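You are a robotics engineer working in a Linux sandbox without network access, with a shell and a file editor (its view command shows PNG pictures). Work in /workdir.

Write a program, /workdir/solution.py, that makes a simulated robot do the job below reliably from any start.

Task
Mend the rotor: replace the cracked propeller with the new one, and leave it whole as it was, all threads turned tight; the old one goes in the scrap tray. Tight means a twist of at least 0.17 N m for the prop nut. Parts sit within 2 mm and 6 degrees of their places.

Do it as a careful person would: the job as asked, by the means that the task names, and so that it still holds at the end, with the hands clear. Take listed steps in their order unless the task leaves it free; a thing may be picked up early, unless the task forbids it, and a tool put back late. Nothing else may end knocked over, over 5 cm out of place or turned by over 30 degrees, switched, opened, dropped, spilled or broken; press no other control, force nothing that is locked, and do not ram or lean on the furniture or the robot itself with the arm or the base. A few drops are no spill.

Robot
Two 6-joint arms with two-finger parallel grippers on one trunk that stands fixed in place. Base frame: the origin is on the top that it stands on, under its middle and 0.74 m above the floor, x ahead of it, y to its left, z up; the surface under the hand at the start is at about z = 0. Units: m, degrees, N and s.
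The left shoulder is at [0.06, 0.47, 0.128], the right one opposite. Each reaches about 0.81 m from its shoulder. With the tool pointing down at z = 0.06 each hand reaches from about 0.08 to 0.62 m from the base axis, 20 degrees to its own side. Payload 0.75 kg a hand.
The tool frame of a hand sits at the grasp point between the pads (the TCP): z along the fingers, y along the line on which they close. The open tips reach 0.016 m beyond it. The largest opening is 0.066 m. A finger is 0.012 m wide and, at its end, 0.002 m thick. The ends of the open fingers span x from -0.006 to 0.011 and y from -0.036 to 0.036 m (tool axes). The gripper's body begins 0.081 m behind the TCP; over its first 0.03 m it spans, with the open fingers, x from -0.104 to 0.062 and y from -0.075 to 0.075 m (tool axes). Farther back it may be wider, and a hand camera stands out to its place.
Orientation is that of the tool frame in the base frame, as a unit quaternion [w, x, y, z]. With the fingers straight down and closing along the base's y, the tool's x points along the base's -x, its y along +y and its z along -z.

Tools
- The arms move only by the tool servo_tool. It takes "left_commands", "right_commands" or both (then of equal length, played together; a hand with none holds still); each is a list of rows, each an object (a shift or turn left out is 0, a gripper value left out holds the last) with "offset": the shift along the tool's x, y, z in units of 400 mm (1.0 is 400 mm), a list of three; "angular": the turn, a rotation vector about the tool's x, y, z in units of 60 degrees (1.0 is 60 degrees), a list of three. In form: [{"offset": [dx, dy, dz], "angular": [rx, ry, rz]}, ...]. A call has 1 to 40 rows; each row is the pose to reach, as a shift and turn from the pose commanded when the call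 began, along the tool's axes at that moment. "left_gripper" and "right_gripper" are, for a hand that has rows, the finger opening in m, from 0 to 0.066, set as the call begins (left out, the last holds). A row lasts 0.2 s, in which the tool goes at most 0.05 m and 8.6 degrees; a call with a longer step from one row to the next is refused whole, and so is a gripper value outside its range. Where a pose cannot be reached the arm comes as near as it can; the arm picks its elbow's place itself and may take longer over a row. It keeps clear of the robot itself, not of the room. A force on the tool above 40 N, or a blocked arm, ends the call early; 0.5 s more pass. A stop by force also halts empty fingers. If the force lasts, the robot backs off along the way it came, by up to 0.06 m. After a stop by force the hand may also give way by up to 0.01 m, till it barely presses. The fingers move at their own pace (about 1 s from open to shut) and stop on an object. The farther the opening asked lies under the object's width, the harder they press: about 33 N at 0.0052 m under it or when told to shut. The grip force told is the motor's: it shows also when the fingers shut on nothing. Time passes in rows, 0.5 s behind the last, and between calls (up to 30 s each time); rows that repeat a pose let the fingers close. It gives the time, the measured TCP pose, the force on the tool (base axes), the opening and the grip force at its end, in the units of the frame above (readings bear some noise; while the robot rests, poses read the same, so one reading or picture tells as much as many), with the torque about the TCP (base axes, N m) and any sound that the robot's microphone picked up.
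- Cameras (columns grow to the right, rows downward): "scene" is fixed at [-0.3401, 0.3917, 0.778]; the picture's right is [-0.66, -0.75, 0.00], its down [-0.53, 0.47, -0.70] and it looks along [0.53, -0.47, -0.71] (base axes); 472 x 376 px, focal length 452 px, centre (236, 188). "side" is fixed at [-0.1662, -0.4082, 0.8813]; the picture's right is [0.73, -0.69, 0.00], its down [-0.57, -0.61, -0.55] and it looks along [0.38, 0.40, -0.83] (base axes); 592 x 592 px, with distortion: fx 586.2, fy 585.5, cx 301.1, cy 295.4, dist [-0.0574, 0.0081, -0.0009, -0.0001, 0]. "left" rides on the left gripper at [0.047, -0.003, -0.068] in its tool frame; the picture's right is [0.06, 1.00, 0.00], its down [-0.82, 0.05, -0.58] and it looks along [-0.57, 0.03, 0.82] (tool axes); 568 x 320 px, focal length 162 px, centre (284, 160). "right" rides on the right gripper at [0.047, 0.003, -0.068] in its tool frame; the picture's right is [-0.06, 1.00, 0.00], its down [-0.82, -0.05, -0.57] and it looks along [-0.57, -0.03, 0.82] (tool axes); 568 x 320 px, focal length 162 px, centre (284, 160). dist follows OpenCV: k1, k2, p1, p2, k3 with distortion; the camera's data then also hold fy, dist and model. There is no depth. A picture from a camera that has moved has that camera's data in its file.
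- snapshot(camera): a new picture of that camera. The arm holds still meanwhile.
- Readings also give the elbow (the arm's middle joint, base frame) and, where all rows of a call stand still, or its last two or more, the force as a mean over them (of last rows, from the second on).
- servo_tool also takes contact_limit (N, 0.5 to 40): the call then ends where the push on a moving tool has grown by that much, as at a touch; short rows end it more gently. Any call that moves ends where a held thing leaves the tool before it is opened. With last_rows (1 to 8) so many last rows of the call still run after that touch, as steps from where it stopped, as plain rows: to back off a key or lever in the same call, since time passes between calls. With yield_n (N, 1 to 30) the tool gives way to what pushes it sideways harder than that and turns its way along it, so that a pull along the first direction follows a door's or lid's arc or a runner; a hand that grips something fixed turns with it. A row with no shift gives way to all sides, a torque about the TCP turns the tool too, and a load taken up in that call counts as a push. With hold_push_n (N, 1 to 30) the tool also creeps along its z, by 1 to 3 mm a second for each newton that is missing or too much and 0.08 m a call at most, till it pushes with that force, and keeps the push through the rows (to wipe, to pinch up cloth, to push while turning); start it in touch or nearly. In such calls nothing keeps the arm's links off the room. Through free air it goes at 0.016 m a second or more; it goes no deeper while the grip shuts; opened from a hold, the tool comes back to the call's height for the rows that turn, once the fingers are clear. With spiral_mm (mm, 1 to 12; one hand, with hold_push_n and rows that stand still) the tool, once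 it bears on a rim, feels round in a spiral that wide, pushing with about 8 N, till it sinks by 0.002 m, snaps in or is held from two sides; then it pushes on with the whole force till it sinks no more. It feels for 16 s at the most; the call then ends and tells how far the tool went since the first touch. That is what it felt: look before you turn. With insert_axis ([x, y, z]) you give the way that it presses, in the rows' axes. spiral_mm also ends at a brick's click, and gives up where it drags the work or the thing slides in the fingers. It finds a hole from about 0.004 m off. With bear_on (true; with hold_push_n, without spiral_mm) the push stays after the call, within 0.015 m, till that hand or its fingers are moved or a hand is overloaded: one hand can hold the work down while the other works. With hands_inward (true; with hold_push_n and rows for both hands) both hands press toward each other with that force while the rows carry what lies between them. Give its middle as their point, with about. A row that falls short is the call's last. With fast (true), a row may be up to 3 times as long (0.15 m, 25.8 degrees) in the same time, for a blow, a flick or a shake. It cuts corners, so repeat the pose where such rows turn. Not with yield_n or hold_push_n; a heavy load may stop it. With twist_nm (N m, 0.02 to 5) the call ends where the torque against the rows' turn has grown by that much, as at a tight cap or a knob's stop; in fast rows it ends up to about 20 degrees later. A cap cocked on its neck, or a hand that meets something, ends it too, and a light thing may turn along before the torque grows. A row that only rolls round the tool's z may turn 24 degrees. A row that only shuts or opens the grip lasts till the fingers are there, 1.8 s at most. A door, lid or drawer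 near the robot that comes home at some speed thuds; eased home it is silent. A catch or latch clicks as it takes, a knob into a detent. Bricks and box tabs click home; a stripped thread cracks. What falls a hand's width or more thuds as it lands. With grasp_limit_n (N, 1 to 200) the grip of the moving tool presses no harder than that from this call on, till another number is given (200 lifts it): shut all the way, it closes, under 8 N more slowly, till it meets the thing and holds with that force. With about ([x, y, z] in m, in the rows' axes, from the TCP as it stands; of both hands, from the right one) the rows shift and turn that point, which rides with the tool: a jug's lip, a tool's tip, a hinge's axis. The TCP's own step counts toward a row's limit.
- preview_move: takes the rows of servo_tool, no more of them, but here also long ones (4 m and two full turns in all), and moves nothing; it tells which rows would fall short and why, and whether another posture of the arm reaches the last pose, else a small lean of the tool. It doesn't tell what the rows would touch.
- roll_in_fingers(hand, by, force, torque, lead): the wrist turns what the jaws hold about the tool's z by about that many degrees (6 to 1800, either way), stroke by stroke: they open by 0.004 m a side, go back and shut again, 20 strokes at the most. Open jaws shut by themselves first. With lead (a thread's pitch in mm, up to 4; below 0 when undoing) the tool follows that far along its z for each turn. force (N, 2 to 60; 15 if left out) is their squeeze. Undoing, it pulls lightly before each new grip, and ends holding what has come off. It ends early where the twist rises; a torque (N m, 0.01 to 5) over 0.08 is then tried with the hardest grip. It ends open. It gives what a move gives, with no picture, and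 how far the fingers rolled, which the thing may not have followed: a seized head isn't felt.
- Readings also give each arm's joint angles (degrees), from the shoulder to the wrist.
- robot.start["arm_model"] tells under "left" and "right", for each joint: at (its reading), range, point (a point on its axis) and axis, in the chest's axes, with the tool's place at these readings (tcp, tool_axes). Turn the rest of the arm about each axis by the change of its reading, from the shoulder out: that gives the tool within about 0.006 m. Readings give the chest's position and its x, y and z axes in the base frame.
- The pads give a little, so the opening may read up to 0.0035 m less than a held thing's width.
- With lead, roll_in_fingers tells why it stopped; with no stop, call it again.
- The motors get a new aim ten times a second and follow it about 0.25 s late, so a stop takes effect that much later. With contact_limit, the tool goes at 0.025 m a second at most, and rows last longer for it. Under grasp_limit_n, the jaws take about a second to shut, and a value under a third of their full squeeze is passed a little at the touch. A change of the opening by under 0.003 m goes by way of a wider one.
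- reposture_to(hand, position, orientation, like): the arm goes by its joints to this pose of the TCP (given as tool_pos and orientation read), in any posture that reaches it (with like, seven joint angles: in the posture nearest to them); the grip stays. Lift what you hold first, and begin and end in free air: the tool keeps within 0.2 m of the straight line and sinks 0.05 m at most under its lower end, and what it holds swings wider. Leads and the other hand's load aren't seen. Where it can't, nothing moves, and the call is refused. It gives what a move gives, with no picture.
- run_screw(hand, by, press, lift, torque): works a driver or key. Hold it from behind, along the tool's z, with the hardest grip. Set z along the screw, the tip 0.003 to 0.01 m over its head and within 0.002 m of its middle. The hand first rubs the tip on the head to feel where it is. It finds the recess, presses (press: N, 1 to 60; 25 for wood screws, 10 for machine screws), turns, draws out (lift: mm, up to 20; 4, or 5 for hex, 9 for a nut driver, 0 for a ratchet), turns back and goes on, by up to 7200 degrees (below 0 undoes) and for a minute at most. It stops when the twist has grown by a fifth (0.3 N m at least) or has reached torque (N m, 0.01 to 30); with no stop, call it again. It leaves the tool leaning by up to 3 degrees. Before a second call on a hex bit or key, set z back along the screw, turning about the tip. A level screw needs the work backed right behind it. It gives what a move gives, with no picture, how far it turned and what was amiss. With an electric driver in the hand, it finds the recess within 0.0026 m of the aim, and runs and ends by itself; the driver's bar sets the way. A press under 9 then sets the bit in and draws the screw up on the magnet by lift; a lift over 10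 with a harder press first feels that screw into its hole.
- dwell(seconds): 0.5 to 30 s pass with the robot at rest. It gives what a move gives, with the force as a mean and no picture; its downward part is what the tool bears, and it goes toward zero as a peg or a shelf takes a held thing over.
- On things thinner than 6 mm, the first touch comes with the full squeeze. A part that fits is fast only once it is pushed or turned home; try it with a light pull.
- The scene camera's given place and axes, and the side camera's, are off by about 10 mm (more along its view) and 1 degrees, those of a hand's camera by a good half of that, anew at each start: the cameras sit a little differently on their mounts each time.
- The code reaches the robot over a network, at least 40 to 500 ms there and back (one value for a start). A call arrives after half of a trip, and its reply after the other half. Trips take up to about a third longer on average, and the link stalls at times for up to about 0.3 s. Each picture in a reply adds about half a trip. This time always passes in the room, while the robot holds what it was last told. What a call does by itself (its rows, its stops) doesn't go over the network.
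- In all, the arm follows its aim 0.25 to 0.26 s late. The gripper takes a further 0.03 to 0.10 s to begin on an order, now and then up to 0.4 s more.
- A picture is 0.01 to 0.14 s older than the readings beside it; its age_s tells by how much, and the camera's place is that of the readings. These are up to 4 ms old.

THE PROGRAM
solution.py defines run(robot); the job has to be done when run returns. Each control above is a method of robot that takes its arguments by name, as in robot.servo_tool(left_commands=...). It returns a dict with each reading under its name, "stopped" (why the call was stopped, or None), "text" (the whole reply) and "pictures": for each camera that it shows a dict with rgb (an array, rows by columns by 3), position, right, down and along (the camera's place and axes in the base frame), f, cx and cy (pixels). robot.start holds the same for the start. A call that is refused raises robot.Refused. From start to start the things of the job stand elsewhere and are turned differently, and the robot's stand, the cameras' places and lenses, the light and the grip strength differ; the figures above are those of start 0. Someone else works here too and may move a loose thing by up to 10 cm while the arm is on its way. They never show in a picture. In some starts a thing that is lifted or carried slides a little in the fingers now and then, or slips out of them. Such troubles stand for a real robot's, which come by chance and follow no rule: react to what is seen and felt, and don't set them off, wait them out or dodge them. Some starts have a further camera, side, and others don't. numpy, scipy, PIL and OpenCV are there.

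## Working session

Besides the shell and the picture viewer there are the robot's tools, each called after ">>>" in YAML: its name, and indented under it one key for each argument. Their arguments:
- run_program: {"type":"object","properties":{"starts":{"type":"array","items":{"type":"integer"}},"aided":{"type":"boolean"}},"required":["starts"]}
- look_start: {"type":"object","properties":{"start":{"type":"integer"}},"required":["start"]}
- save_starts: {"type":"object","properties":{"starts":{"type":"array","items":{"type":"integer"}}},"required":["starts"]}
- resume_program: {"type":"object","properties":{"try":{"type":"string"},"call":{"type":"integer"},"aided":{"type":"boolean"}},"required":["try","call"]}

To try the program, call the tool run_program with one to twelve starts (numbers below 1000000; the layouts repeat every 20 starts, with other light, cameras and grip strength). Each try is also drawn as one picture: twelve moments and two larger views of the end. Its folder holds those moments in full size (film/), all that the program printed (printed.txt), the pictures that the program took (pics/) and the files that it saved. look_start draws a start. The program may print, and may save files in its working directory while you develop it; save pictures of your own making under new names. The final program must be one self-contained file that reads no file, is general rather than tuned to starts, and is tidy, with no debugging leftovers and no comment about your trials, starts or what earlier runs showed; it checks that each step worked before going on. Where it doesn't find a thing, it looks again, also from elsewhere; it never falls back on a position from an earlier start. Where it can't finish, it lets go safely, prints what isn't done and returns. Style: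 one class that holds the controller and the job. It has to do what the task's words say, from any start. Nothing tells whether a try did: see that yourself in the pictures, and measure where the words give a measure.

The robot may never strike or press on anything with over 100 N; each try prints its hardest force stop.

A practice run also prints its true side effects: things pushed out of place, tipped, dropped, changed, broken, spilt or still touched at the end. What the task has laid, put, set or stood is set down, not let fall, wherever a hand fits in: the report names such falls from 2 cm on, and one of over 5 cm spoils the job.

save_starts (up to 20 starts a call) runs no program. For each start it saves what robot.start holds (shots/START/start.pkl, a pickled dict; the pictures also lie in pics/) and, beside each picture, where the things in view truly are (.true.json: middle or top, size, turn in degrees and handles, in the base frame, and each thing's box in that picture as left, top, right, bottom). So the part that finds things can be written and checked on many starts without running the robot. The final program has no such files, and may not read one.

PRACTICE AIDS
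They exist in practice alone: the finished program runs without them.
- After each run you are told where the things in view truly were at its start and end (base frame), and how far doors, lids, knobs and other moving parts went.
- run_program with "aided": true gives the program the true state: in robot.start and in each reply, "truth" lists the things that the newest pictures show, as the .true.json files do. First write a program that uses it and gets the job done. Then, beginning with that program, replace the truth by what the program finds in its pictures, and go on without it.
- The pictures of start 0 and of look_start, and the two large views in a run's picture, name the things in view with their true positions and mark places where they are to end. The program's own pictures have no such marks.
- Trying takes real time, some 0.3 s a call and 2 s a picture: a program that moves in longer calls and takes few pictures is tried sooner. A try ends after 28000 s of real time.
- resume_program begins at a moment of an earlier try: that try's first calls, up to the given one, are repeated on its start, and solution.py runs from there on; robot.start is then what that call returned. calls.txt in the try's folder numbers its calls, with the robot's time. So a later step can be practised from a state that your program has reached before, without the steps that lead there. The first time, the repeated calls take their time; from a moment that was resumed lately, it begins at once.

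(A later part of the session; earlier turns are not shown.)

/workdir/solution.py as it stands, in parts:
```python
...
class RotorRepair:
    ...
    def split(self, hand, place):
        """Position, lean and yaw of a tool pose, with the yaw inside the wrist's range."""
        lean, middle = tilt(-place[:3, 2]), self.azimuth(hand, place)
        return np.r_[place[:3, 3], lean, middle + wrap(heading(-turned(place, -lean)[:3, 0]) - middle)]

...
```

>>> run_program:
  starts: [1310,1311,1312,1313,1314,1315,1316,1317,1318,1319]

```text
start 1310: the program ran to its end; ended at 547 s after 357 calls; force stops 0; side effects: none; picture: runs/074_start1310/film.png
truly, at the start (base frame, m): new propeller middle [0.233, -0.239, 0.013], turned -176.0 degrees; prop washer middle [0.3, -0.04, 0.13], turned -90.0 degrees; prop nut middle [0.3, -0.04, 0.144], turned -90.0 degrees; cracked propeller middle [0.3, -0.04, 0.119], turned -90.0 degrees; scrap tray top [0.355, 0.21, 0.004], turned -90.0 degrees; peg board middle [0.279, -0.205, 0.008], turned -95.0 degrees; scrap tray middle [0.355, 0.21, 0.014], turned -90.0 degrees; leaflet middle [0.586, -0.113, 0.133], turned -79.0 degrees
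truly, at the end (base frame, m): new propeller middle [0.3, -0.04, 0.119], turned -90.0 degrees; prop washer middle [0.3, -0.04, 0.13], turned -88.0 degrees; prop nut middle [0.3, -0.04, 0.144], turned 149.0 degrees; cracked propeller middle [0.357, 0.226, 0.011], turned 1.0 degrees; scrap tray top [0.353, 0.218, 0.004], turned -90.0 degrees; scrap tray middle [0.353, 0.218, 0.014], turned -90.0 degrees; peg board middle [0.279, -0.199, 0.008], turned -95.0 degrees

start 1311: the program ran to its end; ended at 573 s after 369 calls; force stops 0; side effects: none; picture: runs/074_start1311/film.png
truly, at the start (base frame, m): new propeller middle [0.148, -0.304, 0.007], turned 148.0 degrees; prop washer middle [0.25, 0.01, 0.13], turned -90.0 degrees; prop nut middle [0.25, 0.01, 0.144], turned -90.0 degrees; cracked propeller middle [0.25, 0.01, 0.119], turned -90.0 degrees; scrap tray top [0.305, 0.26, 0.004], turned -90.0 degrees; peg board middle [0.28, -0.23, 0.008], turned -90.0 degrees; leaflet middle [0.514, -0.09, 0.133], turned -101.0 degrees; scrap tray middle [0.305, 0.26, 0.014], turned -90.0 degrees
truly, at the end (base frame, m): new propeller middle [0.25, 0.01, 0.119], turned -90.0 degrees; prop washer middle [0.25, 0.01, 0.13], turned -94.0 degrees; prop nut middle [0.25, 0.01, 0.144], turned 138.0 degrees; cracked propeller middle [0.306, 0.26, 0.011], turned 0.0 degrees; scrap tray top [0.305, 0.26, 0.004], turned -90.0 degrees; scrap tray middle [0.305, 0.26, 0.014], turned -90.0 degrees; peg board middle [0.28, -0.23, 0.008], turned -90.0 degrees

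start 1312: the program ran to its end; ended at 556 s after 366 calls; force stops 0; side effects: none; picture: runs/074_start1312/film.png
truly, at the start (base frame, m): new propeller middle [0.312, -0.254, 0.013], turned -180.0 degrees; prop washer middle [0.3, -0.04, 0.13], turned -90.0 degrees; prop nut middle [0.3, -0.04, 0.144], turned -90.0 degrees; cracked propeller middle [0.3, -0.04, 0.119], turned -90.0 degrees; scrap tray top [0.355, 0.21, 0.004], turned -90.0 degrees; scrap tray middle [0.355, 0.21, 0.014], turned -90.0 degrees; peg board middle [0.316, -0.329, 0.008], turned -74.0 degrees; leaflet middle [0.639, -0.159, 0.133], turned -95.0 degrees
truly, at the end (base frame, m): new propeller middle [0.3, -0.04, 0.119], turned -89.0 degrees; prop washer middle [0.3, -0.04, 0.13], turned -85.0 degrees; prop nut middle [0.3, -0.04, 0.144], turned 139.0 degrees; cracked propeller middle [0.362, 0.204, 0.011], turned -1.0 degrees; scrap tray top [0.355, 0.21, 0.004], turned -90.0 degrees; peg board middle [0.314, -0.325, 0.008], turned -76.0 degrees; scrap tray middle [0.355, 0.21, 0.014], turned -90.0 degrees

start 1313: the program ran to its end; ended at 634 s after 346 calls; force stops 0; side effects: none; picture: runs/074_start1313/film.png
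truly, at the start (base frame, m): new propeller middle [0.195, -0.284, 0.007], turned -97.0 degrees; prop washer middle [0.3, 0.06, 0.13], turned -90.0 degrees; prop nut middle [0.3, 0.06, 0.144], turned -90.0 degrees; cracked propeller middle [0.3, 0.06, 0.119], turned -90.0 degrees; scrap tray top [0.355, 0.31, 0.004], turned -90.0 degrees; peg board middle [0.33, -0.18, 0.008], turned -90.0 degrees; scrap tray middle [0.355, 0.31, 0.014], turned -90.0 degrees; leaflet middle [0.572, -0.137, 0.133], turned -111.0 degrees
truly, at the end (base frame, m): new propeller middle [0.3, 0.06, 0.119], turned -90.0 degrees; prop washer middle [0.3, 0.06, 0.13], turned -92.0 degrees; prop nut middle [0.3, 0.06, 0.144], turned 139.0 degrees; cracked propeller middle [0.351, 0.307, 0.011], turned 1.0 degrees; scrap tray top [0.355, 0.31, 0.004], turned -90.0 degrees; scrap tray middle [0.355, 0.31, 0.014], turned -90.0 degrees; peg board middle [0.33, -0.18, 0.008], turned -90.0 degrees

start 1314: the program ran to its end; ended at 497 s after 359 calls; force stops 0; side effects: none; picture: runs/074_start1314/film.png
truly, at the start (base frame, m): new propeller middle [0.323, -0.377, 0.007], turned -4.0 degrees; prop washer middle [0.25, 0.01, 0.13], turned -90.0 degrees; prop nut middle [0.25, 0.01, 0.144], turned -90.0 degrees; cracked propeller middle [0.25, 0.01, 0.119], turned -90.0 degrees; scrap tray top [0.305, 0.26, 0.004], turned -90.0 degrees; peg board middle [0.28, -0.23, 0.008], turned -90.0 degrees; scrap tray middle [0.305, 0.26, 0.014], turned -90.0 degrees; leaflet middle [0.607, -0.018, 0.133], turned -88.0 degrees
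truly, at the end (base frame, m): new propeller middle [0.25, 0.01, 0.119], turned 90.0 degrees; prop washer middle [0.25, 0.01, 0.13], turned -84.0 degrees; prop nut middle [0.25, 0.01, 0.144], turned 151.0 degrees; cracked propeller middle [0.301, 0.264, 0.011], turned 0.0 degrees; scrap tray top [0.305, 0.264, 0.004], turned -90.0 degrees; scrap tray middle [0.305, 0.264, 0.014], turned -90.0 degrees; peg board middle [0.28, -0.23, 0.008], turned -90.0 degrees

start 1315: the program ran to its end; ended at 540 s after 374 calls; force stops 0; side effects: none; picture: runs/074_start1315/film.png
truly, at the start (base frame, m): new propeller middle [0.221, -0.252, 0.013], turned 136.0 degrees; prop washer middle [0.15, 0.01, 0.13], turned -90.0 degrees; prop nut middle [0.15, 0.01, 0.144], turned -90.0 degrees; cracked propeller middle [0.15, 0.01, 0.119], turned -90.0 degrees; scrap tray top [0.205, 0.26, 0.004], turned -90.0 degrees; leaflet middle [0.471, -0.135, 0.133], turned -87.0 degrees; peg board middle [0.201, -0.186, 0.008], turned -95.0 degrees; scrap tray middle [0.205, 0.26, 0.014], turned -90.0 degrees
truly, at the end (base frame, m): new propeller middle [0.15, 0.01, 0.119], turned 90.0 degrees; prop washer middle [0.15, 0.01, 0.13], turned -95.0 degrees; prop nut middle [0.15, 0.01, 0.144], turned 124.0 degrees; cracked propeller middle [0.202, 0.255, 0.011], turned -1.0 degrees; scrap tray top [0.205, 0.26, 0.004], turned -90.0 degrees; scrap tray middle [0.205, 0.26, 0.014], turned -90.0 degrees; peg board middle [0.202, -0.184, 0.008], turned -95.0 degrees; leaflet middle [0.471, -0.135, 0.133], turned -87.0 degrees

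start 1316: the program ran to its end; ended at 521 s after 368 calls; force stops 0; side effects: none; picture: runs/074_start1316/film.png
truly, at the start (base frame, m): new propeller middle [0.245, -0.204, 0.01], turned 114.0 degrees; prop washer middle [0.15, 0.01, 0.13], turned -90.0 degrees; prop nut middle [0.15, 0.01, 0.144], turned -90.0 degrees; cracked propeller middle [0.15, 0.01, 0.119], turned -90.0 degrees; scrap tray top [0.205, 0.26, 0.004], turned -90.0 degrees; leaflet middle [0.462, -0.12, 0.133], turned -93.0 degrees; scrap tray middle [0.205, 0.26, 0.014], turned -90.0 degrees; peg board middle [0.18, -0.23, 0.008], turned -90.0 degrees
truly, at the end (base frame, m): new propeller middle [0.15, 0.01, 0.119], turned 89.0 degrees; prop washer middle [0.15, 0.01, 0.13], turned -93.0 degrees; prop nut middle [0.15, 0.01, 0.144], turned 154.0 degrees; cracked propeller middle [0.207, 0.259, 0.011], turned 0.0 degrees; scrap tray top [0.205, 0.26, 0.004], turned -90.0 degrees; scrap tray middle [0.205, 0.26, 0.014], turned -90.0 degrees; peg board middle [0.18, -0.23, 0.008], turned -90.0 degrees; leaflet middle [0.462, -0.12, 0.133], turned -93.0 degrees

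start 1317: the program ran to its end; ended at 673 s after 349 calls; force stops 0; side effects: none; picture: runs/074_start1317/film.png
truly, at the start (base frame, m): new propeller middle [0.243, -0.265, 0.011], turned 62.0 degrees; prop washer middle [0.1, -0.09, 0.13], turned -90.0 degrees; prop nut middle [0.1, -0.09, 0.144], turned -90.0 degrees; cracked propeller middle [0.1, -0.09, 0.119], turned -90.0 degrees; scrap tray top [0.155, 0.16, 0.004], turned -90.0 degrees; leaflet middle [0.451, -0.138, 0.133], turned -94.0 degrees; peg board middle [0.173, -0.322, 0.008], turned -103.0 degrees
truly, at the end (base frame, m): new propeller middle [0.1, -0.09, 0.119], turned 89.0 degrees; prop washer middle [0.1, -0.09, 0.13], turned 12.0 degrees; prop nut middle [0.1, -0.09, 0.144], turned 127.0 degrees; cracked propeller middle [0.157, 0.159, 0.011], turned 0.0 degrees; scrap tray top [0.155, 0.16, 0.004], turned -90.0 degrees; peg board middle [0.173, -0.322, 0.008], turned -103.0 degrees; leaflet middle [0.451, -0.138, 0.133], turned -94.0 degrees; scrap tray middle [0.155, 0.16, 0.014], turned -90.0 degrees

start 1318: the program ran to its end; ended at 579 s after 388 calls; force stops 0; side effects: none; picture: runs/074_start1318/film.png
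truly, at the start (base frame, m): new propeller middle [0.134, -0.208, 0.013], turned 56.0 degrees; prop washer middle [0.15, 0.01, 0.13], turned -90.0 degrees; prop nut middle [0.15, 0.01, 0.144], turned -90.0 degrees; cracked propeller middle [0.15, 0.01, 0.119], turned -90.0 degrees; scrap tray top [0.205, 0.26, 0.004], turned -90.0 degrees; leaflet middle [0.465, -0.056, 0.133], turned -83.0 degrees; scrap tray middle [0.205, 0.26, 0.014], turned -90.0 degrees; peg board middle [0.117, -0.241, 0.008], turned -83.0 degrees
truly, at the end (base frame, m): new propeller middle [0.15, 0.01, 0.119], turned 89.0 degrees; prop washer middle [0.15, 0.01, 0.13], turned -97.0 degrees; prop nut middle [0.15, 0.01, 0.144], turned 166.0 degrees; cracked propeller middle [0.207, 0.258, 0.011], turned -1.0 degrees; scrap tray top [0.205, 0.26, 0.004], turned -90.0 degrees; scrap tray middle [0.205, 0.26, 0.014], turned -90.0 degrees; peg board middle [0.117, -0.241, 0.008], turned -83.0 degrees; leaflet middle [0.465, -0.056, 0.133], turned -83.0 degrees

start 1319: the program ran to its end; ended at 531 s after 373 calls; force stops 1, the hardest at 40 N; side effects: none; picture: runs/074_start1319/film.png
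truly, at the start (base frame, m): new propeller middle [0.0, -0.274, 0.007], turned 79.0 degrees; prop washer middle [0.15, 0.01, 0.13], turned -90.0 degrees; prop nut middle [0.15, 0.01, 0.144], turned -90.0 degrees; cracked propeller middle [0.15, 0.01, 0.119], turned -90.0 degrees; scrap tray top [0.205, 0.26, 0.004], turned -90.0 degrees; leaflet middle [0.406, -0.159, 0.133], turned -98.0 degrees; peg board middle [0.18, -0.23, 0.008], turned -90.0 degrees; scrap tray middle [0.205, 0.26, 0.014], turned -90.0 degrees
truly, at the end (base frame, m): new propeller middle [0.15, 0.01, 0.119], turned 90.0 degrees; prop washer middle [0.15, 0.01, 0.13], turned 164.0 degrees; prop nut middle [0.15, 0.01, 0.144], turned 124.0 degrees; cracked propeller middle [0.202, 0.259, 0.011], turned 0.0 degrees; scrap tray top [0.205, 0.26, 0.004], turned -90.0 degrees; scrap tray middle [0.205, 0.26, 0.014], turned -90.0 degrees; peg board middle [0.18, -0.23, 0.008], turned -90.0 degrees; leaflet middle [0.406, -0.159, 0.133], turned -98.0 degrees
```

```bash
cd /workdir; for d in runs/073_* runs/074_*; do echo "$d printed=$(wc -c < $d/printed.txt) snaps=$(grep -c snapshot $d/calls.txt)"; done; ls runs/074_start1319; grep -niE "stop|force" runs/074_start1319/calls.txt | head; head -c 1500 runs/074_start1319/calls.txt; cat dev/calls.py
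```

```text
runs/073_start1300 printed=0 snaps=60
runs/073_start1301 printed=0 snaps=60
runs/073_start1302 printed=0 snaps=62
runs/073_start1303 printed=0 snaps=60
runs/073_start1304 printed=0 snaps=60
runs/073_start1305 printed=0 snaps=60
runs/073_start1306 printed=0 snaps=61
runs/073_start1307 printed=0 snaps=60
runs/073_start1308 printed=0 snaps=60
runs/073_start1309 printed=0 snaps=60
runs/074_start1310 printed=0 snaps=60
runs/074_start1311 printed=0 snaps=60
runs/074_start1312 printed=0 snaps=60
runs/074_start1313 printed=0 snaps=60
runs/074_start1314 printed=0 snaps=60
runs/074_start1315 printed=0 snaps=61
runs/074_start1316 printed=0 snaps=61
runs/074_start1317 printed=0 snaps=61
runs/074_start1318 printed=0 snaps=61
runs/074_start1319 printed=0 snaps=61
calls.txt
film
film.png
pics
printed.txt
solution.py
1 3.0 s servo_tool
2 3.8 s servo_tool
3 3.9 s snapshot
4 5.3 s servo_tool
5 6.5 s servo_tool
6 6.6 s snapshot
7 10.1 s servo_tool
8 10.9 s servo_tool
9 11.0 s snapshot
10 12.5 s servo_tool
11 13.7 s servo_tool
12 13.8 s snapshot
13 15.5 s servo_tool
14 15.6 s snapshot
15 18.2 s servo_tool
16 19.4 s servo_tool
17 19.5 s snapshot
18 21.2 s servo_tool
19 21.4 s snapshot
20 23.5 s servo_tool
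21 26.9 s servo_tool
22 27.0 s snapshot
23 28.6 s servo_tool
24 28.8 s snapshot
25 32.5 s servo_tool
26 35.9 s servo_tool
27 36.0 s snapshot
28 37.6 s servo_tool
29 37.7 s snapshot
30 40.2 s servo_tool
31 40.3 s snapshot
32 42.9 s servo_tool
33 43.9 s servo_tool
34 44.0 s snapshot
35 45.2 s servo_tool
36 47.8 s servo_tool
37 48.6 s servo_tool
38 49.4 s servo_tool
39 50.5 s servo_tool
40 54.5 s servo_tool
41 55.6 s servo_tool
42 59.6 s servo_tool
43 60.4 s servo_tool
44 61.1 s servo_tool
45 62.3 s servo_tool
46 66.3 s servo_tool
47 67.3 s servo_tool
48 71.3 s servo_tool
49 72.5 s servo_tool
50 76.5 s servo_tool
51 77.5 s servo_tool
52 81.5 s servo_tool
53 82.3 s servo_tool
54 83.3 s servo_tool
55 87.3 s servo_tool
56 88.3 s servo_tool
57 92.0 s servo_tool
58 92.8 s servo_tool
59 93.7 s servo_tool
60 94.5 s servo_tool
61 95.2 s servo_tool
62 96.5 s servo_tool
63 100.4 s servo_tool
64 101.4 s servo_tool
65 105.2 s servo_tool
66 106.1 s servo_tool
67 106.9 s servo_tool
68 107.7 s servo_tool
69 108.9 s servo_tool
70 112.9 s servo_tool
71 114.1 s servo_tool
72 117.9 s servo_tool
73 118.7 s servo_toimport sys,glob
from PIL import Image,ImageDraw
d=sys.argv[1]; C=[l.split() for l in open(d+'/calls.txt')]
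snaps=[int(p[0]) for p in C if p[3]=='snapshot']; pics=sorted(p for p in glob.glob(d+'/pics/*.png') if '/000_' not in p)
if len(sys.argv)==2:
    last=0; out=[]
    for n in snaps: out.append('%d@%s(+%d)'%(n,C[n-1][1].split('.')[0],n-last-1)); last=n
    print(*out[12:])
else:
    sel=[int(a) for a in sys.argv[2:]]; W=Image.new('RGB',(3*426,240*((len(sel)+2)//3)))
    for i,n in enumerate(sel):
        m=Image.open(pics[snaps.index(n)]).convert('RGB').resize((426,240)); ImageDraw.Draw(m).text((4,4),str(n),fill=(255,0,0)); W.paste(m,((i%3)*426,(i//3)*240))
    W.save('/tmp/m.png')
```

View /workdir/runs/074_start1319/film.png

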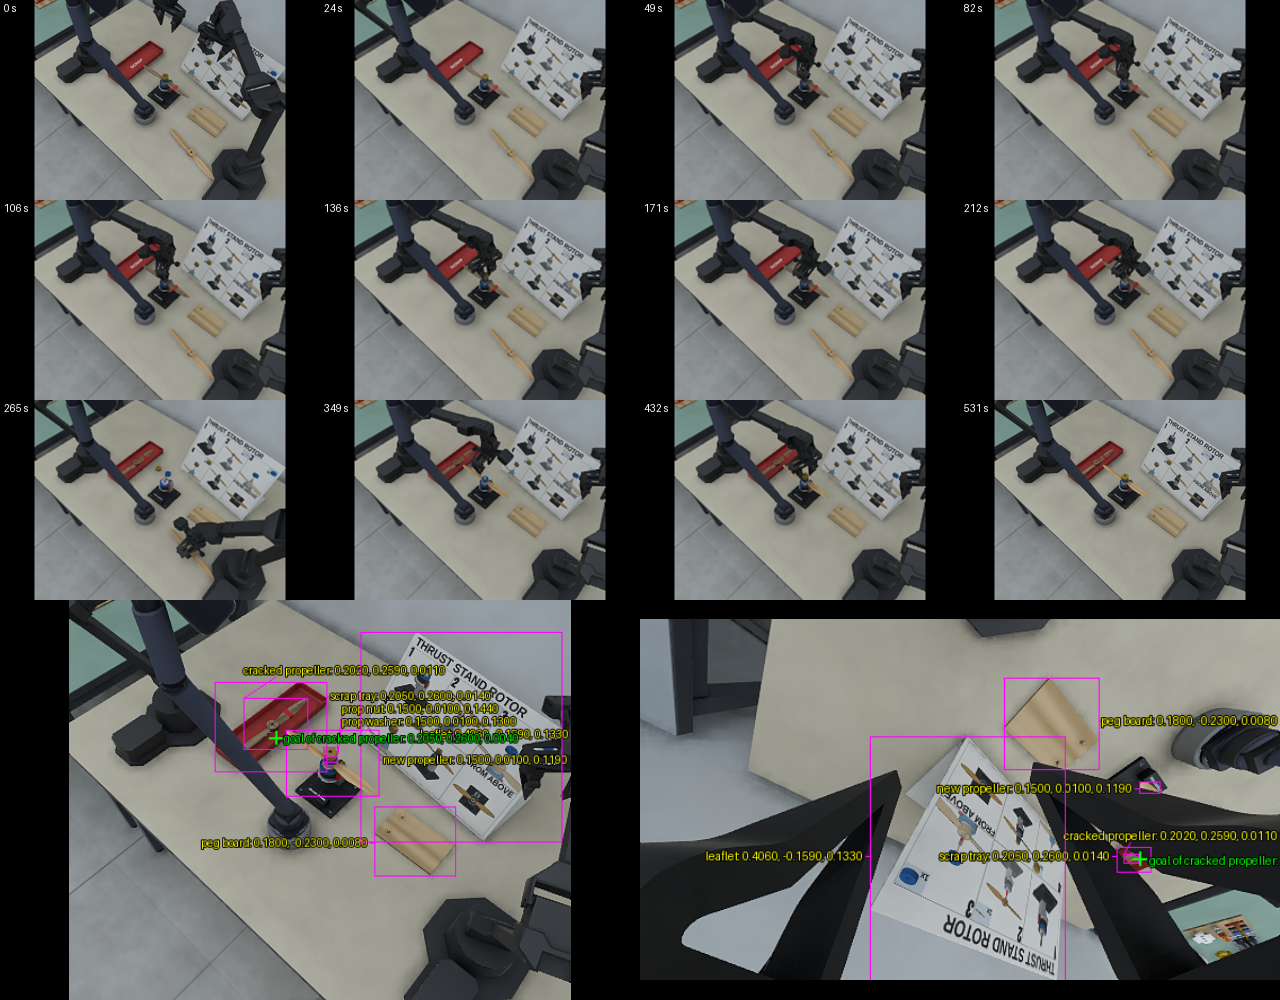

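```bash
cd /workdir; for s in 073_start1300 073_start1302 073_start1306 073_start1307 074_start1319 074_start1318; do echo $s; python3 dev/calls.py runs/$s; done; cat dev/mk.sh; cat dev/resume.py; cat dev/brk2.py; cat dev/dbg.py | head -60; cat dev/main.py
```

```text
073_start1300
34@43(+2) 83@141(+48) 85@143(+1) 97@159(+11) 109@172(+11) 111@175(+1) 113@177(+1) 125@192(+11) 140@208(+14) 142@212(+1) 144@213(+1) 146@214(+1) 147@214(+0) 149@216(+1) 151@219(+1) 153@220(+1) 155@222(+1) 166@238(+10) 170@245(+3) 173@249(+2) 176@253(+2) 178@254(+1) 190@266(+11) 192@268(+1) 194@270(+1) 196@273(+1) 198@277(+1) 200@279(+1) 225@304(+24) 230@313(+4) 233@316(+2) 236@321(+2) 238@322(+1) 250@334(+11) 252@336(+1) 254@340(+1) 256@341(+1) 266@354(+9) 268@355(+1) 271@358(+2) 274@362(+2) 278@368(+3) 289@379(+10) 291@381(+1) 293@383(+1) 295@385(+1) 360@514(+64) 381@534(+20)
073_start1302
33@40(+2) 75@130(+41) 77@132(+1) 89@147(+11) 102@160(+12) 104@162(+1) 106@165(+1) 119@185(+12) 133@201(+13) 135@203(+1) 159@225(+23) 161@229(+1) 163@230(+1) 165@231(+1) 166@231(+0) 168@233(+1) 170@236(+1) 172@237(+1) 174@240(+1) 185@255(+10) 189@262(+3) 192@266(+2) 194@268(+1) 196@269(+1) 209@282(+12) 211@284(+1) 213@287(+1) 215@289(+1) 217@293(+1) 219@294(+1) 234@321(+14) 236@323(+1) 239@326(+2) 241@327(+1) 243@328(+1) 254@339(+10) 256@342(+1) 258@344(+1) 260@345(+1) 270@357(+9) 272@358(+1) 275@361(+2) 277@363(+1) 279@364(+1) 292@376(+12) 294@378(+1) 296@380(+1) 298@382(+1) 353@504(+54) 371@520(+17)
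073_start1306
34@45(+2) 77@139(+42) 79@141(+1) 91@156(+11) 103@170(+11) 105@173(+1) 107@175(+1) 118@190(+10) 133@206(+14) 135@207(+1) 137@212(+1) 139@213(+1) 141@214(+1) 142@214(+0) 144@215(+1) 146@218(+1) 148@220(+1) 150@222(+1) 161@238(+10) 165@245(+3) 168@250(+2) 170@252(+1) 172@254(+1) 186@268(+13) 188@271(+1) 190@274(+1) 192@276(+1) 194@280(+1) 196@283(+1) 209@298(+12) 214@307(+4) 217@310(+2) 219@312(+1) 221@313(+1) 232@325(+10) 234@328(+1) 236@329(+1) 238@331(+1) 250@344(+11) 252@346(+1) 255@348(+2) 257@350(+1) 259@352(+1) 270@363(+10) 272@366(+1) 274@368(+1) 276@369(+1) 326@490(+49) 343@507(+16)
073_start1307
34@42(+2) 89@142(+54) 91@145(+1) 103@160(+11) 118@176(+14) 120@178(+1) 122@181(+1) 134@196(+11) 150@213(+15) 152@217(+1) 154@218(+1) 156@219(+1) 157@219(+0) 159@220(+1) 161@223(+1) 163@224(+1) 165@226(+1) 176@242(+10) 180@249(+3) 183@252(+2) 186@256(+2) 188@257(+1) 201@269(+12) 203@272(+1) 205@273(+1) 207@275(+1) 209@278(+1) 211@280(+1) 224@294(+12) 229@304(+4) 232@307(+2) 235@311(+2) 237@312(+1) 248@323(+10) 250@325(+1) 252@327(+1) 254@328(+1) 265@342(+10) 267@343(+1) 270@346(+2) 272@347(+1) 274@349(+1) 288@362(+13) 290@364(+1) 292@366(+1) 294@368(+1) 380@509(+85) 398@526(+17)
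074_start1319
34@44(+2) 87@143(+52) 89@145(+1) 101@160(+11) 114@174(+12) 116@176(+1) 118@178(+1) 131@195(+12) 149@214(+17) 151@215(+1) 153@219(+1) 155@220(+1) 157@221(+1) 158@221(+0) 160@222(+1) 162@225(+1) 164@227(+1) 166@229(+1) 176@243(+9) 180@251(+3) 183@255(+2) 185@257(+1) 187@258(+1) 200@271(+12) 202@274(+1) 204@278(+1) 206@280(+1) 208@284(+1) 210@286(+1) 220@298(+9) 225@307(+4) 228@310(+2) 231@315(+2) 233@316(+1) 245@328(+11) 247@331(+1) 249@334(+1) 251@336(+1) 260@347(+8) 262@348(+1) 265@351(+2) 268@354(+2) 270@355(+1) 280@365(+9) 282@367(+1) 284@370(+1) 286@371(+1) 349@506(+62) 371@526(+21)
074_start1318
34@45(+2) 94@152(+59) 96@155(+1) 108@171(+11) 122@186(+13) 124@189(+1) 126@191(+1) 138@208(+11) 154@225(+15) 156@227(+1) 158@231(+1) 160@232(+1) 162@233(+1) 163@233(+0) 165@234(+1) 167@238(+1) 169@239(+1) 171@241(+1) 182@257(+10) 186@264(+3) 189@268(+2) 191@270(+1) 193@272(+1) 206@284(+12) 208@287(+1) 210@289(+1) 212@292(+1) 214@296(+1) 216@298(+1) 233@336(+16) 238@346(+4) 241@349(+2) 244@353(+2) 246@355(+1) 257@366(+10) 259@369(+1) 261@372(+1) 263@374(+1) 277@391(+13) 279@392(+1) 282@395(+2) 285@399(+2) 287@400(+1) 299@413(+11) 301@415(+1) 303@417(+1) 305@419(+1) 364@551(+58) 386@573(+21)
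#!/bin/bash
cd /workdir/dev; cat "$@" > ../solution.py; python3 -m py_compile ../solution.py


def resumed(robot):
    spy = Spy(robot); st = dict(robot.start); spy.start = st
    st.setdefault('arm_model', {h: {'point': [None, [0.06, SIDE[h] * 0.47, 0.0]]} for h in HANDS})
    cam = dict(position=[0, 0, 0], right=[1, 0, 0], down=[0, 1, 0], along=[0, 0, 1])
    st['pictures'] = {h: cam for h in HANDS}
    return RotorRepair(spy)

def run(robot):
    job = resumed(robot)
    try:
        for h in HANDS:
            job.mount[h] = inverse(job.reading(h)) @ job.camera_pose(job.robot.snapshot(camera=h)['pictures'][h])
        job.old.state, job.new.state = 'loose', 'on'
        job.calibrate('left'); job.calibrate('right'); job.busy = 'right'
        job.stand = dict.fromkeys(HANDS, job.discover('stand', HANDS, job.spot_stand))
        hand, nut = 'left' if job.reaches('left', job.stand['left'] @ down(0, 0, 175, 0)) else 'right', job.nut
        job.measure_stand(hand, 270); job.measure_stand(hand, 205)
        job.inspect(hand, nut)
        job.take_nut(hand, nut.seat, -60)
        out = []
        for _ in range(22):
            job.roll(hand, -2.0)
            out.append(job.state[hand + '_torque'][2])
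        print('BREAKAWAY', np.array(out))
        job.withdraw(hand, nut, 'on')
    except Exception:
        print(traceback.format_exc()[-600:])


import pickle, traceback
from PIL import Image
np.set_printoptions(precision=2, suppress=True, linewidth=220)
LOG = open('log.txt', 'w')
TEXT = open('text.txt', 'w')
class Spy:
    def __init__(s, robot):
        s.r = robot; s.start = robot.start; s.Refused = robot.Refused; s.truth = {}; s.n = 0; s.take(robot.start); s.calls = 0
    def take(s, o):
        for t in o.get('truth') or []:
            if 'centre' in t: s.truth[t['name']] = t
    def __getattr__(s, k):
        def call(**a):
            o = getattr(s.r, k)(**a); s.take(o); s.calls += 1
            h = next((x[:-9] for x in a if 'commands' in x), a.get('hand'))
            lines = [l for l in (o.get('text') or '').split('\n') if not l.startswith(('left_', 'right_', 'chest', 't:', 'left joints', 'right joints', 'stops so'))]
            print(s.calls, k, {x: y for x, y in a.items() if 'commands' not in x}, o.get('t'), *([np.array(o[h + '_tool_pos']) * 1000, 'F', np.round(o[h + '_wrist_force']), 'T', np.array(o[h + '_torque']), 'w', round(o[h + '_opening'] * 1000, 1)] if h else []), lines, file=TEXT, flush=True)
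            if k != 'snapshot' and lines: print('   [%d] TEXT' % s.calls, ' | '.join(lines)[:330], file=LOG, flush=True)
            elif o.get('stopped'): print('   [%d] STOP' % s.calls, o['stopped'], file=LOG, flush=True)
            return o
        return call
def note(self, *a):
    print('[%d %.0fs]' % (self.robot.calls, self.state['t']), *[('%.2f' % x if isinstance(x, float) else x) for x in a], file=LOG, flush=True)
RotorRepair.note = note
_look = RotorRepair.look
def look(self, hand, *a):
    v = _look(self, hand, *a); self.robot.n += 1; v.name = 'v%03d' % self.robot.n
    Image.fromarray(v.image.astype(np.uint8)).save(v.name + '.png')
    parts = {p.name: dict(state=p.state, place=p.place, grip=p.grip) for p in (self.nut, self.washer, self.old, self.new)}
    pickle.dump(dict(focal=v.focal, centre=v.centre, tool=v.tool, camera=v.camera, hand=hand, opening=self.opening(hand), truth=dict(self.robot.truth), stand=dict(self.stand), parts=parts, calls=self.robot.calls), open(v.name + '.pkl', 'wb'))
    return v
RotorRepair.look = look
def true(self, item):
    t = self.robot.truth.get(item.name)
    return 'true(%d,%d,%d y%d t%d)' % (*np.rint(1000 * np.array(t['centre'])), t['yaw'], t['tilt']) if t else ''
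RotorRepair.true = true
def ft(self, h): return 'F', np.round(self.state[h + '_wrist_force']), 'Tz %.2f' % self.state[h + '_torque'][2], 'w %.1f' % self.opening(h), 'j6 %.1f' % self.state[h + '_joint angles'][6]
RotorRepair.ft = ft


def run(robot):
    job = RotorRepair(Spy(robot))
    try:
        job.run()
    except Exception:
        print(traceback.format_exc()[-200:]); print(traceback.format_exc(), file=LOG, flush=True)
```

```bash
cd /workdir; python3 dev/calls.py runs/073_start1302 106 119 133 135 159 161 163 165 166 168 174 185; sed -n 131,162p runs/073_start1302/calls.txt | tr '\n' ';'
```

```text
131 200.3 s servo_tool;132 201.8 s servo_tool;133 201.9 s snapshot;134 202.9 s servo_tool;135 203.0 s snapshot;136 204.7 s servo_tool;137 205.5 s servo_tool;138 206.3 s servo_tool;139 207.1 s servo_tool;140 207.9 s servo_tool;141 208.7 s servo_tool;142 209.5 s servo_tool;143 210.3 s servo_tool;144 211.1 s servo_tool;145 211.8 s servo_tool;146 212.6 s servo_tool;147 214.9 s servo_tool;148 217.5 s servo_tool;149 218.7 s servo_tool;150 219.5 s servo_tool;151 220.3 s servo_tool;152 221.1 s servo_tool;153 221.9 s servo_tool;154 222.6 s servo_tool;155 223.4 s servo_tool;156 224.3 s servo_tool;157 225.1 s servo_tool;158 225.8 s servo_tool;159 225.9 s snapshot;160 229.8 s servo_tool;161 229.8 s snapshot;162 230.8 s servo_tool;
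```

View /tmp/m.png

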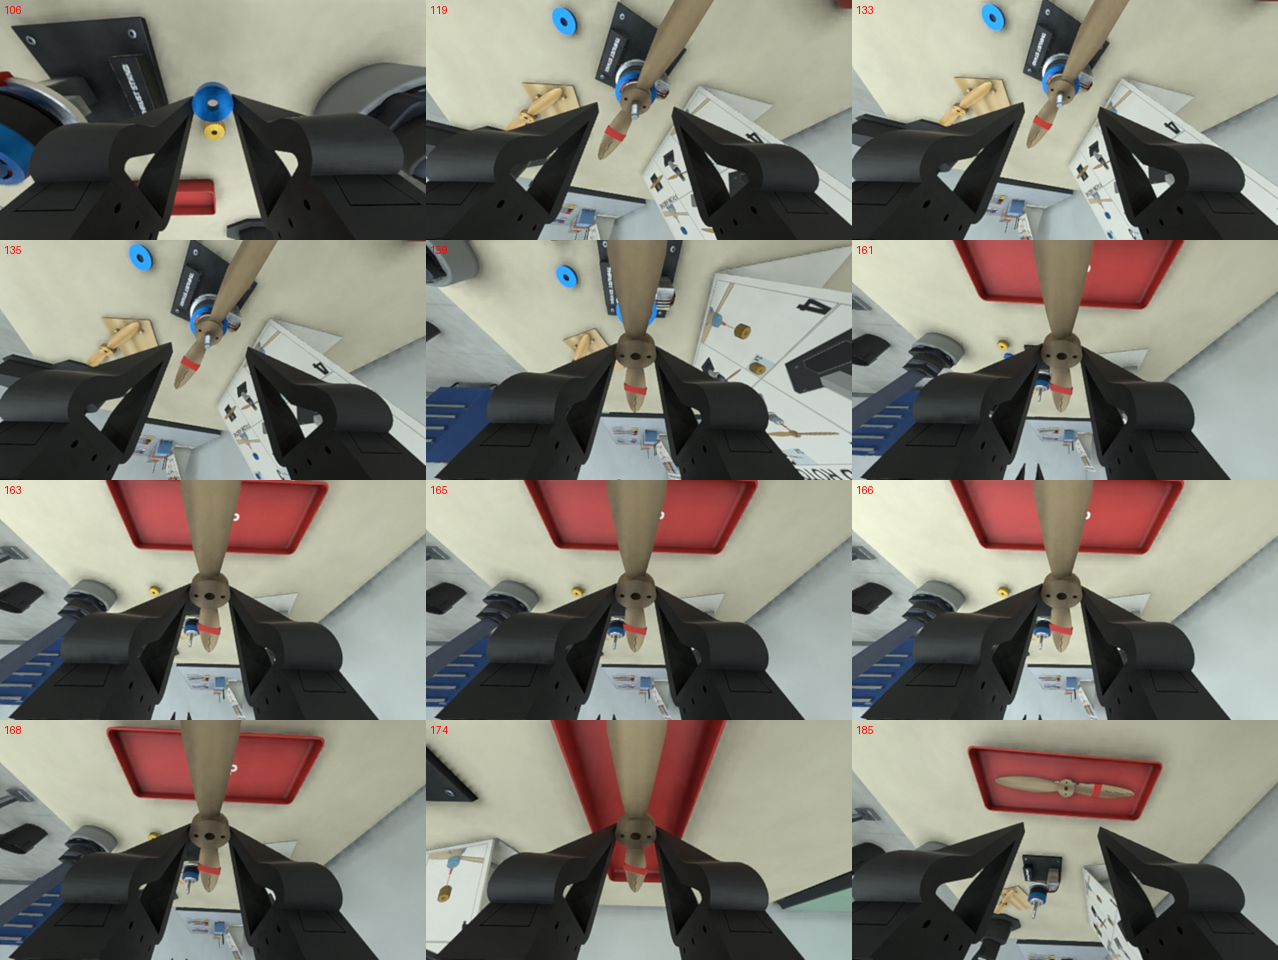

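```bash
cd /workdir; sed -n 118,133p runs/073_start1302/calls.txt | tr '\n' ';'; echo; sed -n 124,141p runs/073_start1300/calls.txt | tr '\n' ';'; echo; echo; awk '{d=$2-p; p=$2; printf "%s:%.1f%s ", $1, d, ($4=="snapshot"?"S":"")}' runs/074_start1319/calls.txt; echo; ls runs/074_start1319/film runs/073_start1302/film
```

```text
118 185.5 s servo_tool;119 185.6 s snapshot;120 187.3 s servo_tool;121 188.2 s servo_tool;122 189.0 s servo_tool;123 191.5 s servo_tool;124 194.1 s servo_tool;125 194.8 s servo_tool;126 195.6 s servo_tool;127 196.4 s servo_tool;128 197.4 s servo_tool;129 198.8 s servo_tool;130 199.5 s servo_tool;131 200.3 s servo_tool;132 201.8 s servo_tool;133 201.9 s snapshot;
124 192.9 s servo_tool;125 192.9 s snapshot;126 194.5 s servo_tool;127 195.4 s servo_tool;128 196.2 s servo_tool;129 197.0 s servo_tool;130 198.8 s servo_tool;131 201.4 s servo_tool;132 202.7 s servo_tool;133 203.6 s servo_tool;134 204.3 s servo_tool;135 205.2 s servo_tool;136 206.1 s servo_tool;137 206.9 s servo_tool;138 207.7 s servo_tool;139 208.5 s servo_tool;140 208.6 s snapshot;141 212.4 s servo_tool;

1:3.0 2:0.8 3:0.1S 4:1.4 5:1.2 6:0.1S 7:3.5 8:0.8 9:0.1S 10:1.5 11:1.2 12:0.1S 13:1.7 14:0.1S 15:2.6 16:1.2 17:0.1S 18:1.7 19:0.2S 20:2.1 21:3.4 22:0.1S 23:1.6 24:0.2S 25:3.7 26:3.4 27:0.1S 28:1.6 29:0.1S 30:2.5 31:0.1S 32:2.6 33:1.0 34:0.1S 35:1.2 36:2.6 37:0.8 38:0.8 39:1.1 40:4.0 41:1.1 42:4.0 43:0.8 44:0.7 45:1.2 46:4.0 47:1.0 48:4.0 49:1.2 50:4.0 51:1.0 52:4.0 53:0.8 54:1.0 55:4.0 56:1.0 57:3.7 58:0.8 59:0.9 60:0.8 61:0.7 62:1.3 63:3.9 64:1.0 65:3.8 66:0.9 67:0.8 68:0.8 69:1.2 70:4.0 71:1.2 72:3.8 73:0.8 74:1.2 75:4.0 76:1.0 77:3.8 78:0.9 79:0.8 80:0.8 81:1.0 82:4.0 83:0.8 84:0.8 85:0.8 86:4.6 87:0.1S 88:2.3 89:0.1S 90:0.8 91:0.8 92:4.6 93:1.0 94:0.8 95:0.8 96:1.0 97:0.8 98:1.6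 99:1.8 100:1.0 101:0.1S 102:1.0 103:0.7 104:0.8 105:0.8 106:2.3 107:2.6 108:0.8 109:0.8 110:0.8 111:0.8 112:0.9 113:0.9 114:0.1S 115:2.4 116:0.1S 117:2.3 118:0.0S 119:1.7 120:1.0 121:0.8 122:4.6 123:1.0 124:0.8 125:0.8 126:0.8 127:0.8 128:1.6 129:1.6 130:1.0 131:0.1S 132:1.7 133:0.9 134:0.9 135:0.8 136:0.8 137:0.8 138:0.8 139:2.3 140:2.6 141:1.3 142:0.8 143:0.8 144:0.8 145:0.7 146:0.8 147:0.9 148:0.7 149:0.1S 150:1.7 151:0.2S 152:3.2 153:0.1S 154:1.0 155:0.1S 156:0.8 157:0.1S 158:0.2S 159:1.3 160:0.1S 161:3.1 162:0.0S 163:1.0 164:0.1S 165:2.3 166:0.1S 167:0.8 168:4.6 169:1.0 170:0.8 171:0.8 172:0.8 173:0.8 174:1.6 175:3.0 176:0.1S 177:2.5 178:3.7 179:0.9 180:0.2S 181:1.1 182:3.0 183:0.0S 184:2.0 185:0.1S 186:1.2 187:0.1S 188:1.1 189:0.8 190:0.8 191:0.8 192:0.9 193:2.6 194:1.0 195:0.8 196:0.8 197:0.8 198:0.7 199:1.9 200:0.1S 201:2.4 202:0.1S 203:4.3 204:0.1S 205:1.5 206:0.1S 207:4.1 208:0.1S 209:1.7 210:0.1S 211:1.3 212:0.8 213:0.9 214:4.6 215:0.9 216:0.8 217:0.8 218:0.8 219:1.1 220:0.1S 221:1.4 222:3.6 223:3.4 224:1.0 225:0.1S 226:1.1 227:1.8 228:0.1S 229:2.8 230:1.7 231:0.1S 232:1.1 233:0.2S 234:1.2 235:0.8 236:0.8 237:0.9 238:0.8 239:2.6 240:1.5 241:0.8 242:0.9 243:0.8 244:0.8 245:0.1S 246:2.5 247:0.1S 248:3.4 249:0.1S 250:1.5 251:0.1S 252:0.8 253:0.9 254:4.6 255:1.0 256:0.8 257:0.8 258:0.9 259:1.0 260:0.1S 261:0.9 262:0.1S 263:1.1 264:1.8 265:0.1S 266:1.7 267:1.5 268:0.2S 269:1.1 270:0.1S 271:1.1 272:0.7 273:0.8 274:0.8 275:2.7 276:1.0 277:0.8 278:0.7 279:0.8 280:0.1S 281:2.5 282:0.1S 283:2.3 284:0.1S 285:1.2 286:0.1S 287:0.9 288:0.8 289:0.8 290:0.8 291:0.9 292:0.8 293:0.8 294:4.6 295:6.2 296:0.9 297:2.4 298:0.8 299:0.8 300:1.2 301:10.4 302:1.0 303:3.8 304:0.8 305:0.8 306:1.2 307:8.0 308:1.0 309:3.8 310:0.9 311:0.8 312:0.8 313:0.8 314:0.8 315:0.8 316:0.8 317:0.8 318:1.1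 319:7.2 320:1.0 321:3.8 322:0.9 323:0.7 324:0.8 325:1.2 326:7.2 327:1.0 328:3.8 329:0.9 330:1.2 331:7.3 332:1.2 333:3.8 334:0.8 335:1.2 336:8.4 337:1.0 338:3.8 339:0.8 340:1.0 341:6.4 342:1.0 343:0.8 344:0.8 345:1.0 346:1.3 347:2.8 348:1.0 349:0.1S 350:1.3 351:1.2 352:0.8 353:0.8 354:0.8 355:1.5 356:0.8 357:0.8 358:0.8 359:0.8 360:0.8 361:0.8 362:0.8 363:0.8 364:0.8 365:1.0 366:0.7 367:0.8 368:0.9 369:1.6 370:1.0 371:0.1S 372:1.2 373:3.4 
runs/073_start1302/film:
00_0s.png
01_24s.png
02_47s.png
03_73s.png
04_99s.png
05_130s.png
06_174s.png
07_217s.png
08_276s.png
09_344s.png
10_428s.png
11_525s.png

runs/074_start1319/film:
00_0s.png
01_24s.png
02_49s.png
03_82s.png
04_106s.png
05_136s.png
06_171s.png
07_212s.png
08_265s.png
09_349s.png
10_432s.png
11_531s.png
```

```bash
cd /workdir; cat > dev/probe.py <<'P'
def run(robot):
    s = robot.start
    print({k: s[k] for k in ('t', 'stopped', 'left_tool_pos', 'left_opening', 'left_gripper_force', 'left_wrist_force') if k in s})
    print([l for l in s.get('text', '').split('\n') if not l.startswith(('left_', 'right_', 'chest'))])
P
cp dev/probe.py solution.py
```

```text
(no output)
```

>>> resume_program:
  try: "runs/073_start1302"
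  call: 125
  aided: true

```text
start 1302: the program ran to its end; ended at 195 s after 0 calls; force stops 0; side effects: rotor cracked is still touched; picture: runs/075_start1302/film.png
truly, at the start (base frame, m): new propeller middle [0.12, -0.27, 0.007], turned 61.0 degrees; prop washer middle [0.3, -0.04, 0.13], turned -90.0 degrees; prop nut middle [0.3, -0.04, 0.144], turned -90.0 degrees; cracked propeller middle [0.3, -0.04, 0.119], turned -90.0 degrees; scrap tray top [0.355, 0.21, 0.004], turned -90.0 degrees; peg board middle [0.192, -0.231, 0.008], turned -66.0 degrees; scrap tray middle [0.355, 0.21, 0.014], turned -90.0 degrees; leaflet middle [0.567, -0.2, 0.133], turned -77.0 degrees
truly, at the end (base frame, m): new propeller middle [0.12, -0.27, 0.007], turned 61.0 degrees; prop washer middle [0.18, -0.037, 0.005], turned -63.0 degrees; prop nut middle [0.183, 0.023, 0.01], turned 173.0 degrees; cracked propeller middle [0.3, -0.04, 0.119], turned -90.0 degrees; scrap tray top [0.355, 0.21, 0.004], turned -90.0 degrees; peg board middle [0.192, -0.231, 0.008], turned -66.0 degrees; scrap tray middle [0.355, 0.21, 0.014], turned -90.0 degrees; leaflet middle [0.567, -0.2, 0.133], turned -77.0 degrees
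{'t': 194.8, 'stopped': None, 'left_tool_pos': [0.2991, -0.0397, 0.1341], 'left_opening': 0.0317, 'left_gripper_force': 30.4, 'left_wrist_force': [2.9, -8.2, 11.1]}
['t: 194.8', "left joints allow a turn about the tool's z of: [140.0, -200.0]"]
```

>>> resume_program:
  try: "runs/073_start1302"
  call: 128
  aided: true

```text
start 1302: the program ran to its end; ended at 197 s after 0 calls; force stops 0; side effects: none; picture: runs/076_start1302/film.png
truly, at the start (base frame, m): new propeller middle [0.12, -0.27, 0.007], turned 61.0 degrees; prop washer middle [0.3, -0.04, 0.13], turned -90.0 degrees; prop nut middle [0.3, -0.04, 0.144], turned -90.0 degrees; cracked propeller middle [0.3, -0.04, 0.119], turned -90.0 degrees; scrap tray top [0.355, 0.21, 0.004], turned -90.0 degrees; peg board middle [0.192, -0.231, 0.008], turned -66.0 degrees; scrap tray middle [0.355, 0.21, 0.014], turned -90.0 degrees; leaflet middle [0.567, -0.2, 0.133], turned -77.0 degrees
truly, at the end (base frame, m): new propeller middle [0.12, -0.27, 0.007], turned 61.0 degrees; prop washer middle [0.18, -0.037, 0.005], turned -63.0 degrees; prop nut middle [0.183, 0.023, 0.01], turned 173.0 degrees; cracked propeller middle [0.3, -0.04, 0.119], turned -90.0 degrees; scrap tray top [0.355, 0.21, 0.004], turned -90.0 degrees; peg board middle [0.192, -0.231, 0.008], turned -66.0 degrees; scrap tray middle [0.355, 0.21, 0.014], turned -90.0 degrees; leaflet middle [0.567, -0.2, 0.133], turned -77.0 degrees
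{'t': 197.4, 'stopped': None, 'left_tool_pos': [0.2988, -0.039, 0.1499], 'left_opening': 0.0132, 'left_gripper_force': 0.1, 'left_wrist_force': [2.8, -6.8, 1.0]}
['t: 197.4', "left joints allow a turn about the tool's z of: [140.0, -200.0]"]
```

>>> resume_program:
  try: "runs/074_start1319"
  call: 346
  aided: true

```text
start 1319: the program ran to its end; ended at 503 s after 0 calls; force stops 1, the hardest at 40 N; side effects: none; picture: runs/077_start1319/film.png
truly, at the start (base frame, m): new propeller middle [0.0, -0.274, 0.007], turned 79.0 degrees; prop washer middle [0.15, 0.01, 0.13], turned -90.0 degrees; prop nut middle [0.15, 0.01, 0.144], turned -90.0 degrees; cracked propeller middle [0.15, 0.01, 0.119], turned -90.0 degrees; scrap tray top [0.205, 0.26, 0.004], turned -90.0 degrees; leaflet middle [0.406, -0.159, 0.133], turned -98.0 degrees; peg board middle [0.18, -0.23, 0.008], turned -90.0 degrees; scrap tray middle [0.205, 0.26, 0.014], turned -90.0 degrees
truly, at the end (base frame, m): new propeller middle [0.15, 0.01, 0.119], turned 90.0 degrees; prop washer middle [0.15, 0.01, 0.13], turned 164.0 degrees; prop nut middle [0.15, 0.01, 0.144], turned 144.0 degrees; cracked propeller middle [0.202, 0.259, 0.011], turned 0.0 degrees; scrap tray top [0.205, 0.26, 0.004], turned -90.0 degrees; peg board middle [0.18, -0.23, 0.008], turned -90.0 degrees; scrap tray middle [0.205, 0.26, 0.014], turned -90.0 degrees; leaflet middle [0.406, -0.159, 0.133], turned -98.0 degrees
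{'t': 503.0, 'stopped': None, 'left_tool_pos': [0.149, 0.0108, 0.1994], 'left_opening': 0.0659, 'left_gripper_force': 0.1, 'left_wrist_force': [-0.7, 3.5, -5.6]}
['t: 503.0', "left joints allow a turn about the tool's z of: [90.0, -260.0]", 'stops so far: 1, the hardest at 40 N']
```

```bash
cd /workdir; cp dev/final_v7.py solution.py; md5sum solution.py runs/074_start1319/solution.py
```

```text
ac4ea9d0df7e049dba0c760e43030900  solution.py
ac4ea9d0df7e049dba0c760e43030900  runs/074_start1319/solution.py
```

```bash
cd /workdir; cp dev/probe.py solution.py
```

```text
(no output)
```

>>> resume_program:
  try: "runs/074_start1319"
  call: 295
  aided: true

```text
start 1319: the program ran to its end; ended at 388 s after 0 calls; force stops 1, the hardest at 40 N; side effects: rotor nut is still touched; picture: runs/078_start1319/film.png
truly, at the start (base frame, m): new propeller middle [0.0, -0.274, 0.007], turned 79.0 degrees; prop washer middle [0.15, 0.01, 0.13], turned -90.0 degrees; prop nut middle [0.15, 0.01, 0.144], turned -90.0 degrees; cracked propeller middle [0.15, 0.01, 0.119], turned -90.0 degrees; scrap tray top [0.205, 0.26, 0.004], turned -90.0 degrees; leaflet middle [0.406, -0.159, 0.133], turned -98.0 degrees; peg board middle [0.18, -0.23, 0.008], turned -90.0 degrees; scrap tray middle [0.205, 0.26, 0.014], turned -90.0 degrees
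truly, at the end (base frame, m): new propeller middle [0.15, 0.01, 0.119], turned 90.0 degrees; prop washer middle [0.15, 0.01, 0.13], turned 164.0 degrees; prop nut middle [0.15, 0.01, 0.151], turned 138.0 degrees; cracked propeller middle [0.202, 0.259, 0.011], turned 0.0 degrees; scrap tray top [0.205, 0.26, 0.004], turned -90.0 degrees; peg board middle [0.18, -0.23, 0.008], turned -90.0 degrees; scrap tray middle [0.205, 0.26, 0.014], turned -90.0 degrees; leaflet middle [0.406, -0.159, 0.133], turned -98.0 degrees
{'t': 388.2, 'stopped': 'stopped in row 10 (left hand): it sank and bears again, or is held from two sides; the commanded pose is now the measured one', 'left_tool_pos': [0.1496, 0.0116, 0.1563], 'left_opening': 0.0272, 'left_gripper_force': 33.0, 'left_wrist_force': [-0.4, 4.3, -6.2]}
['t: 388.2', "left joints allow a turn about the tool's z of: [160.0, -180.0]", 'the left tool went since the first touch: [-0.0015, 0.0032, -0.006]', 'stops so far: 1, the hardest at 40 N', 'stopped in row 10 (left hand): it sank and bears again, or is held from two sides; the commanded pose is now the measured one']
```

>>> resume_program:
  try: "runs/074_start1319"
  call: 85
  aided: true

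```text
start 1319: the program ran to its end; ended at 139 s after 0 calls; force stops 0; side effects: rotor nut is still touched; picture: runs/079_start1319/film.png
truly, at the start (base frame, m): new propeller middle [0.0, -0.274, 0.007], turned 79.0 degrees; prop washer middle [0.15, 0.01, 0.13], turned -90.0 degrees; prop nut middle [0.15, 0.01, 0.144], turned -90.0 degrees; cracked propeller middle [0.15, 0.01, 0.119], turned -90.0 degrees; scrap tray top [0.205, 0.26, 0.004], turned -90.0 degrees; leaflet middle [0.406, -0.159, 0.133], turned -98.0 degrees; peg board middle [0.18, -0.23, 0.008], turned -90.0 degrees; scrap tray middle [0.205, 0.26, 0.014], turned -90.0 degrees
truly, at the end (base frame, m): new propeller middle [0.0, -0.274, 0.007], turned 79.0 degrees; prop washer middle [0.15, 0.01, 0.13], turned -90.0 degrees; prop nut middle [0.15, 0.011, 0.17], turned -57.0 degrees; cracked propeller middle [0.15, 0.01, 0.119], turned -90.0 degrees; scrap tray top [0.205, 0.26, 0.004], turned -90.0 degrees; peg board middle [0.18, -0.23, 0.008], turned -90.0 degrees; scrap tray middle [0.205, 0.26, 0.014], turned -90.0 degrees; leaflet middle [0.406, -0.159, 0.133], turned -98.0 degrees
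{'t': 138.6, 'stopped': None, 'left_tool_pos': [0.1496, 0.0121, 0.1789], 'left_opening': 0.0273, 'left_gripper_force': 32.9, 'left_wrist_force': [-0.8, 3.4, -5.6]}
['t: 138.6', "left joints allow a turn about the tool's z of: [330.0, -10.0]"]
```

```bash
cd /workdir; cp dev/final_v7.py solution.py; md5sum solution.py
```

```text
ac4ea9d0df7e049dba0c760e43030900  solution.py
```

```bash
cd /workdir; cp dev/probe.py solution.py
```

```text
(no output)
```

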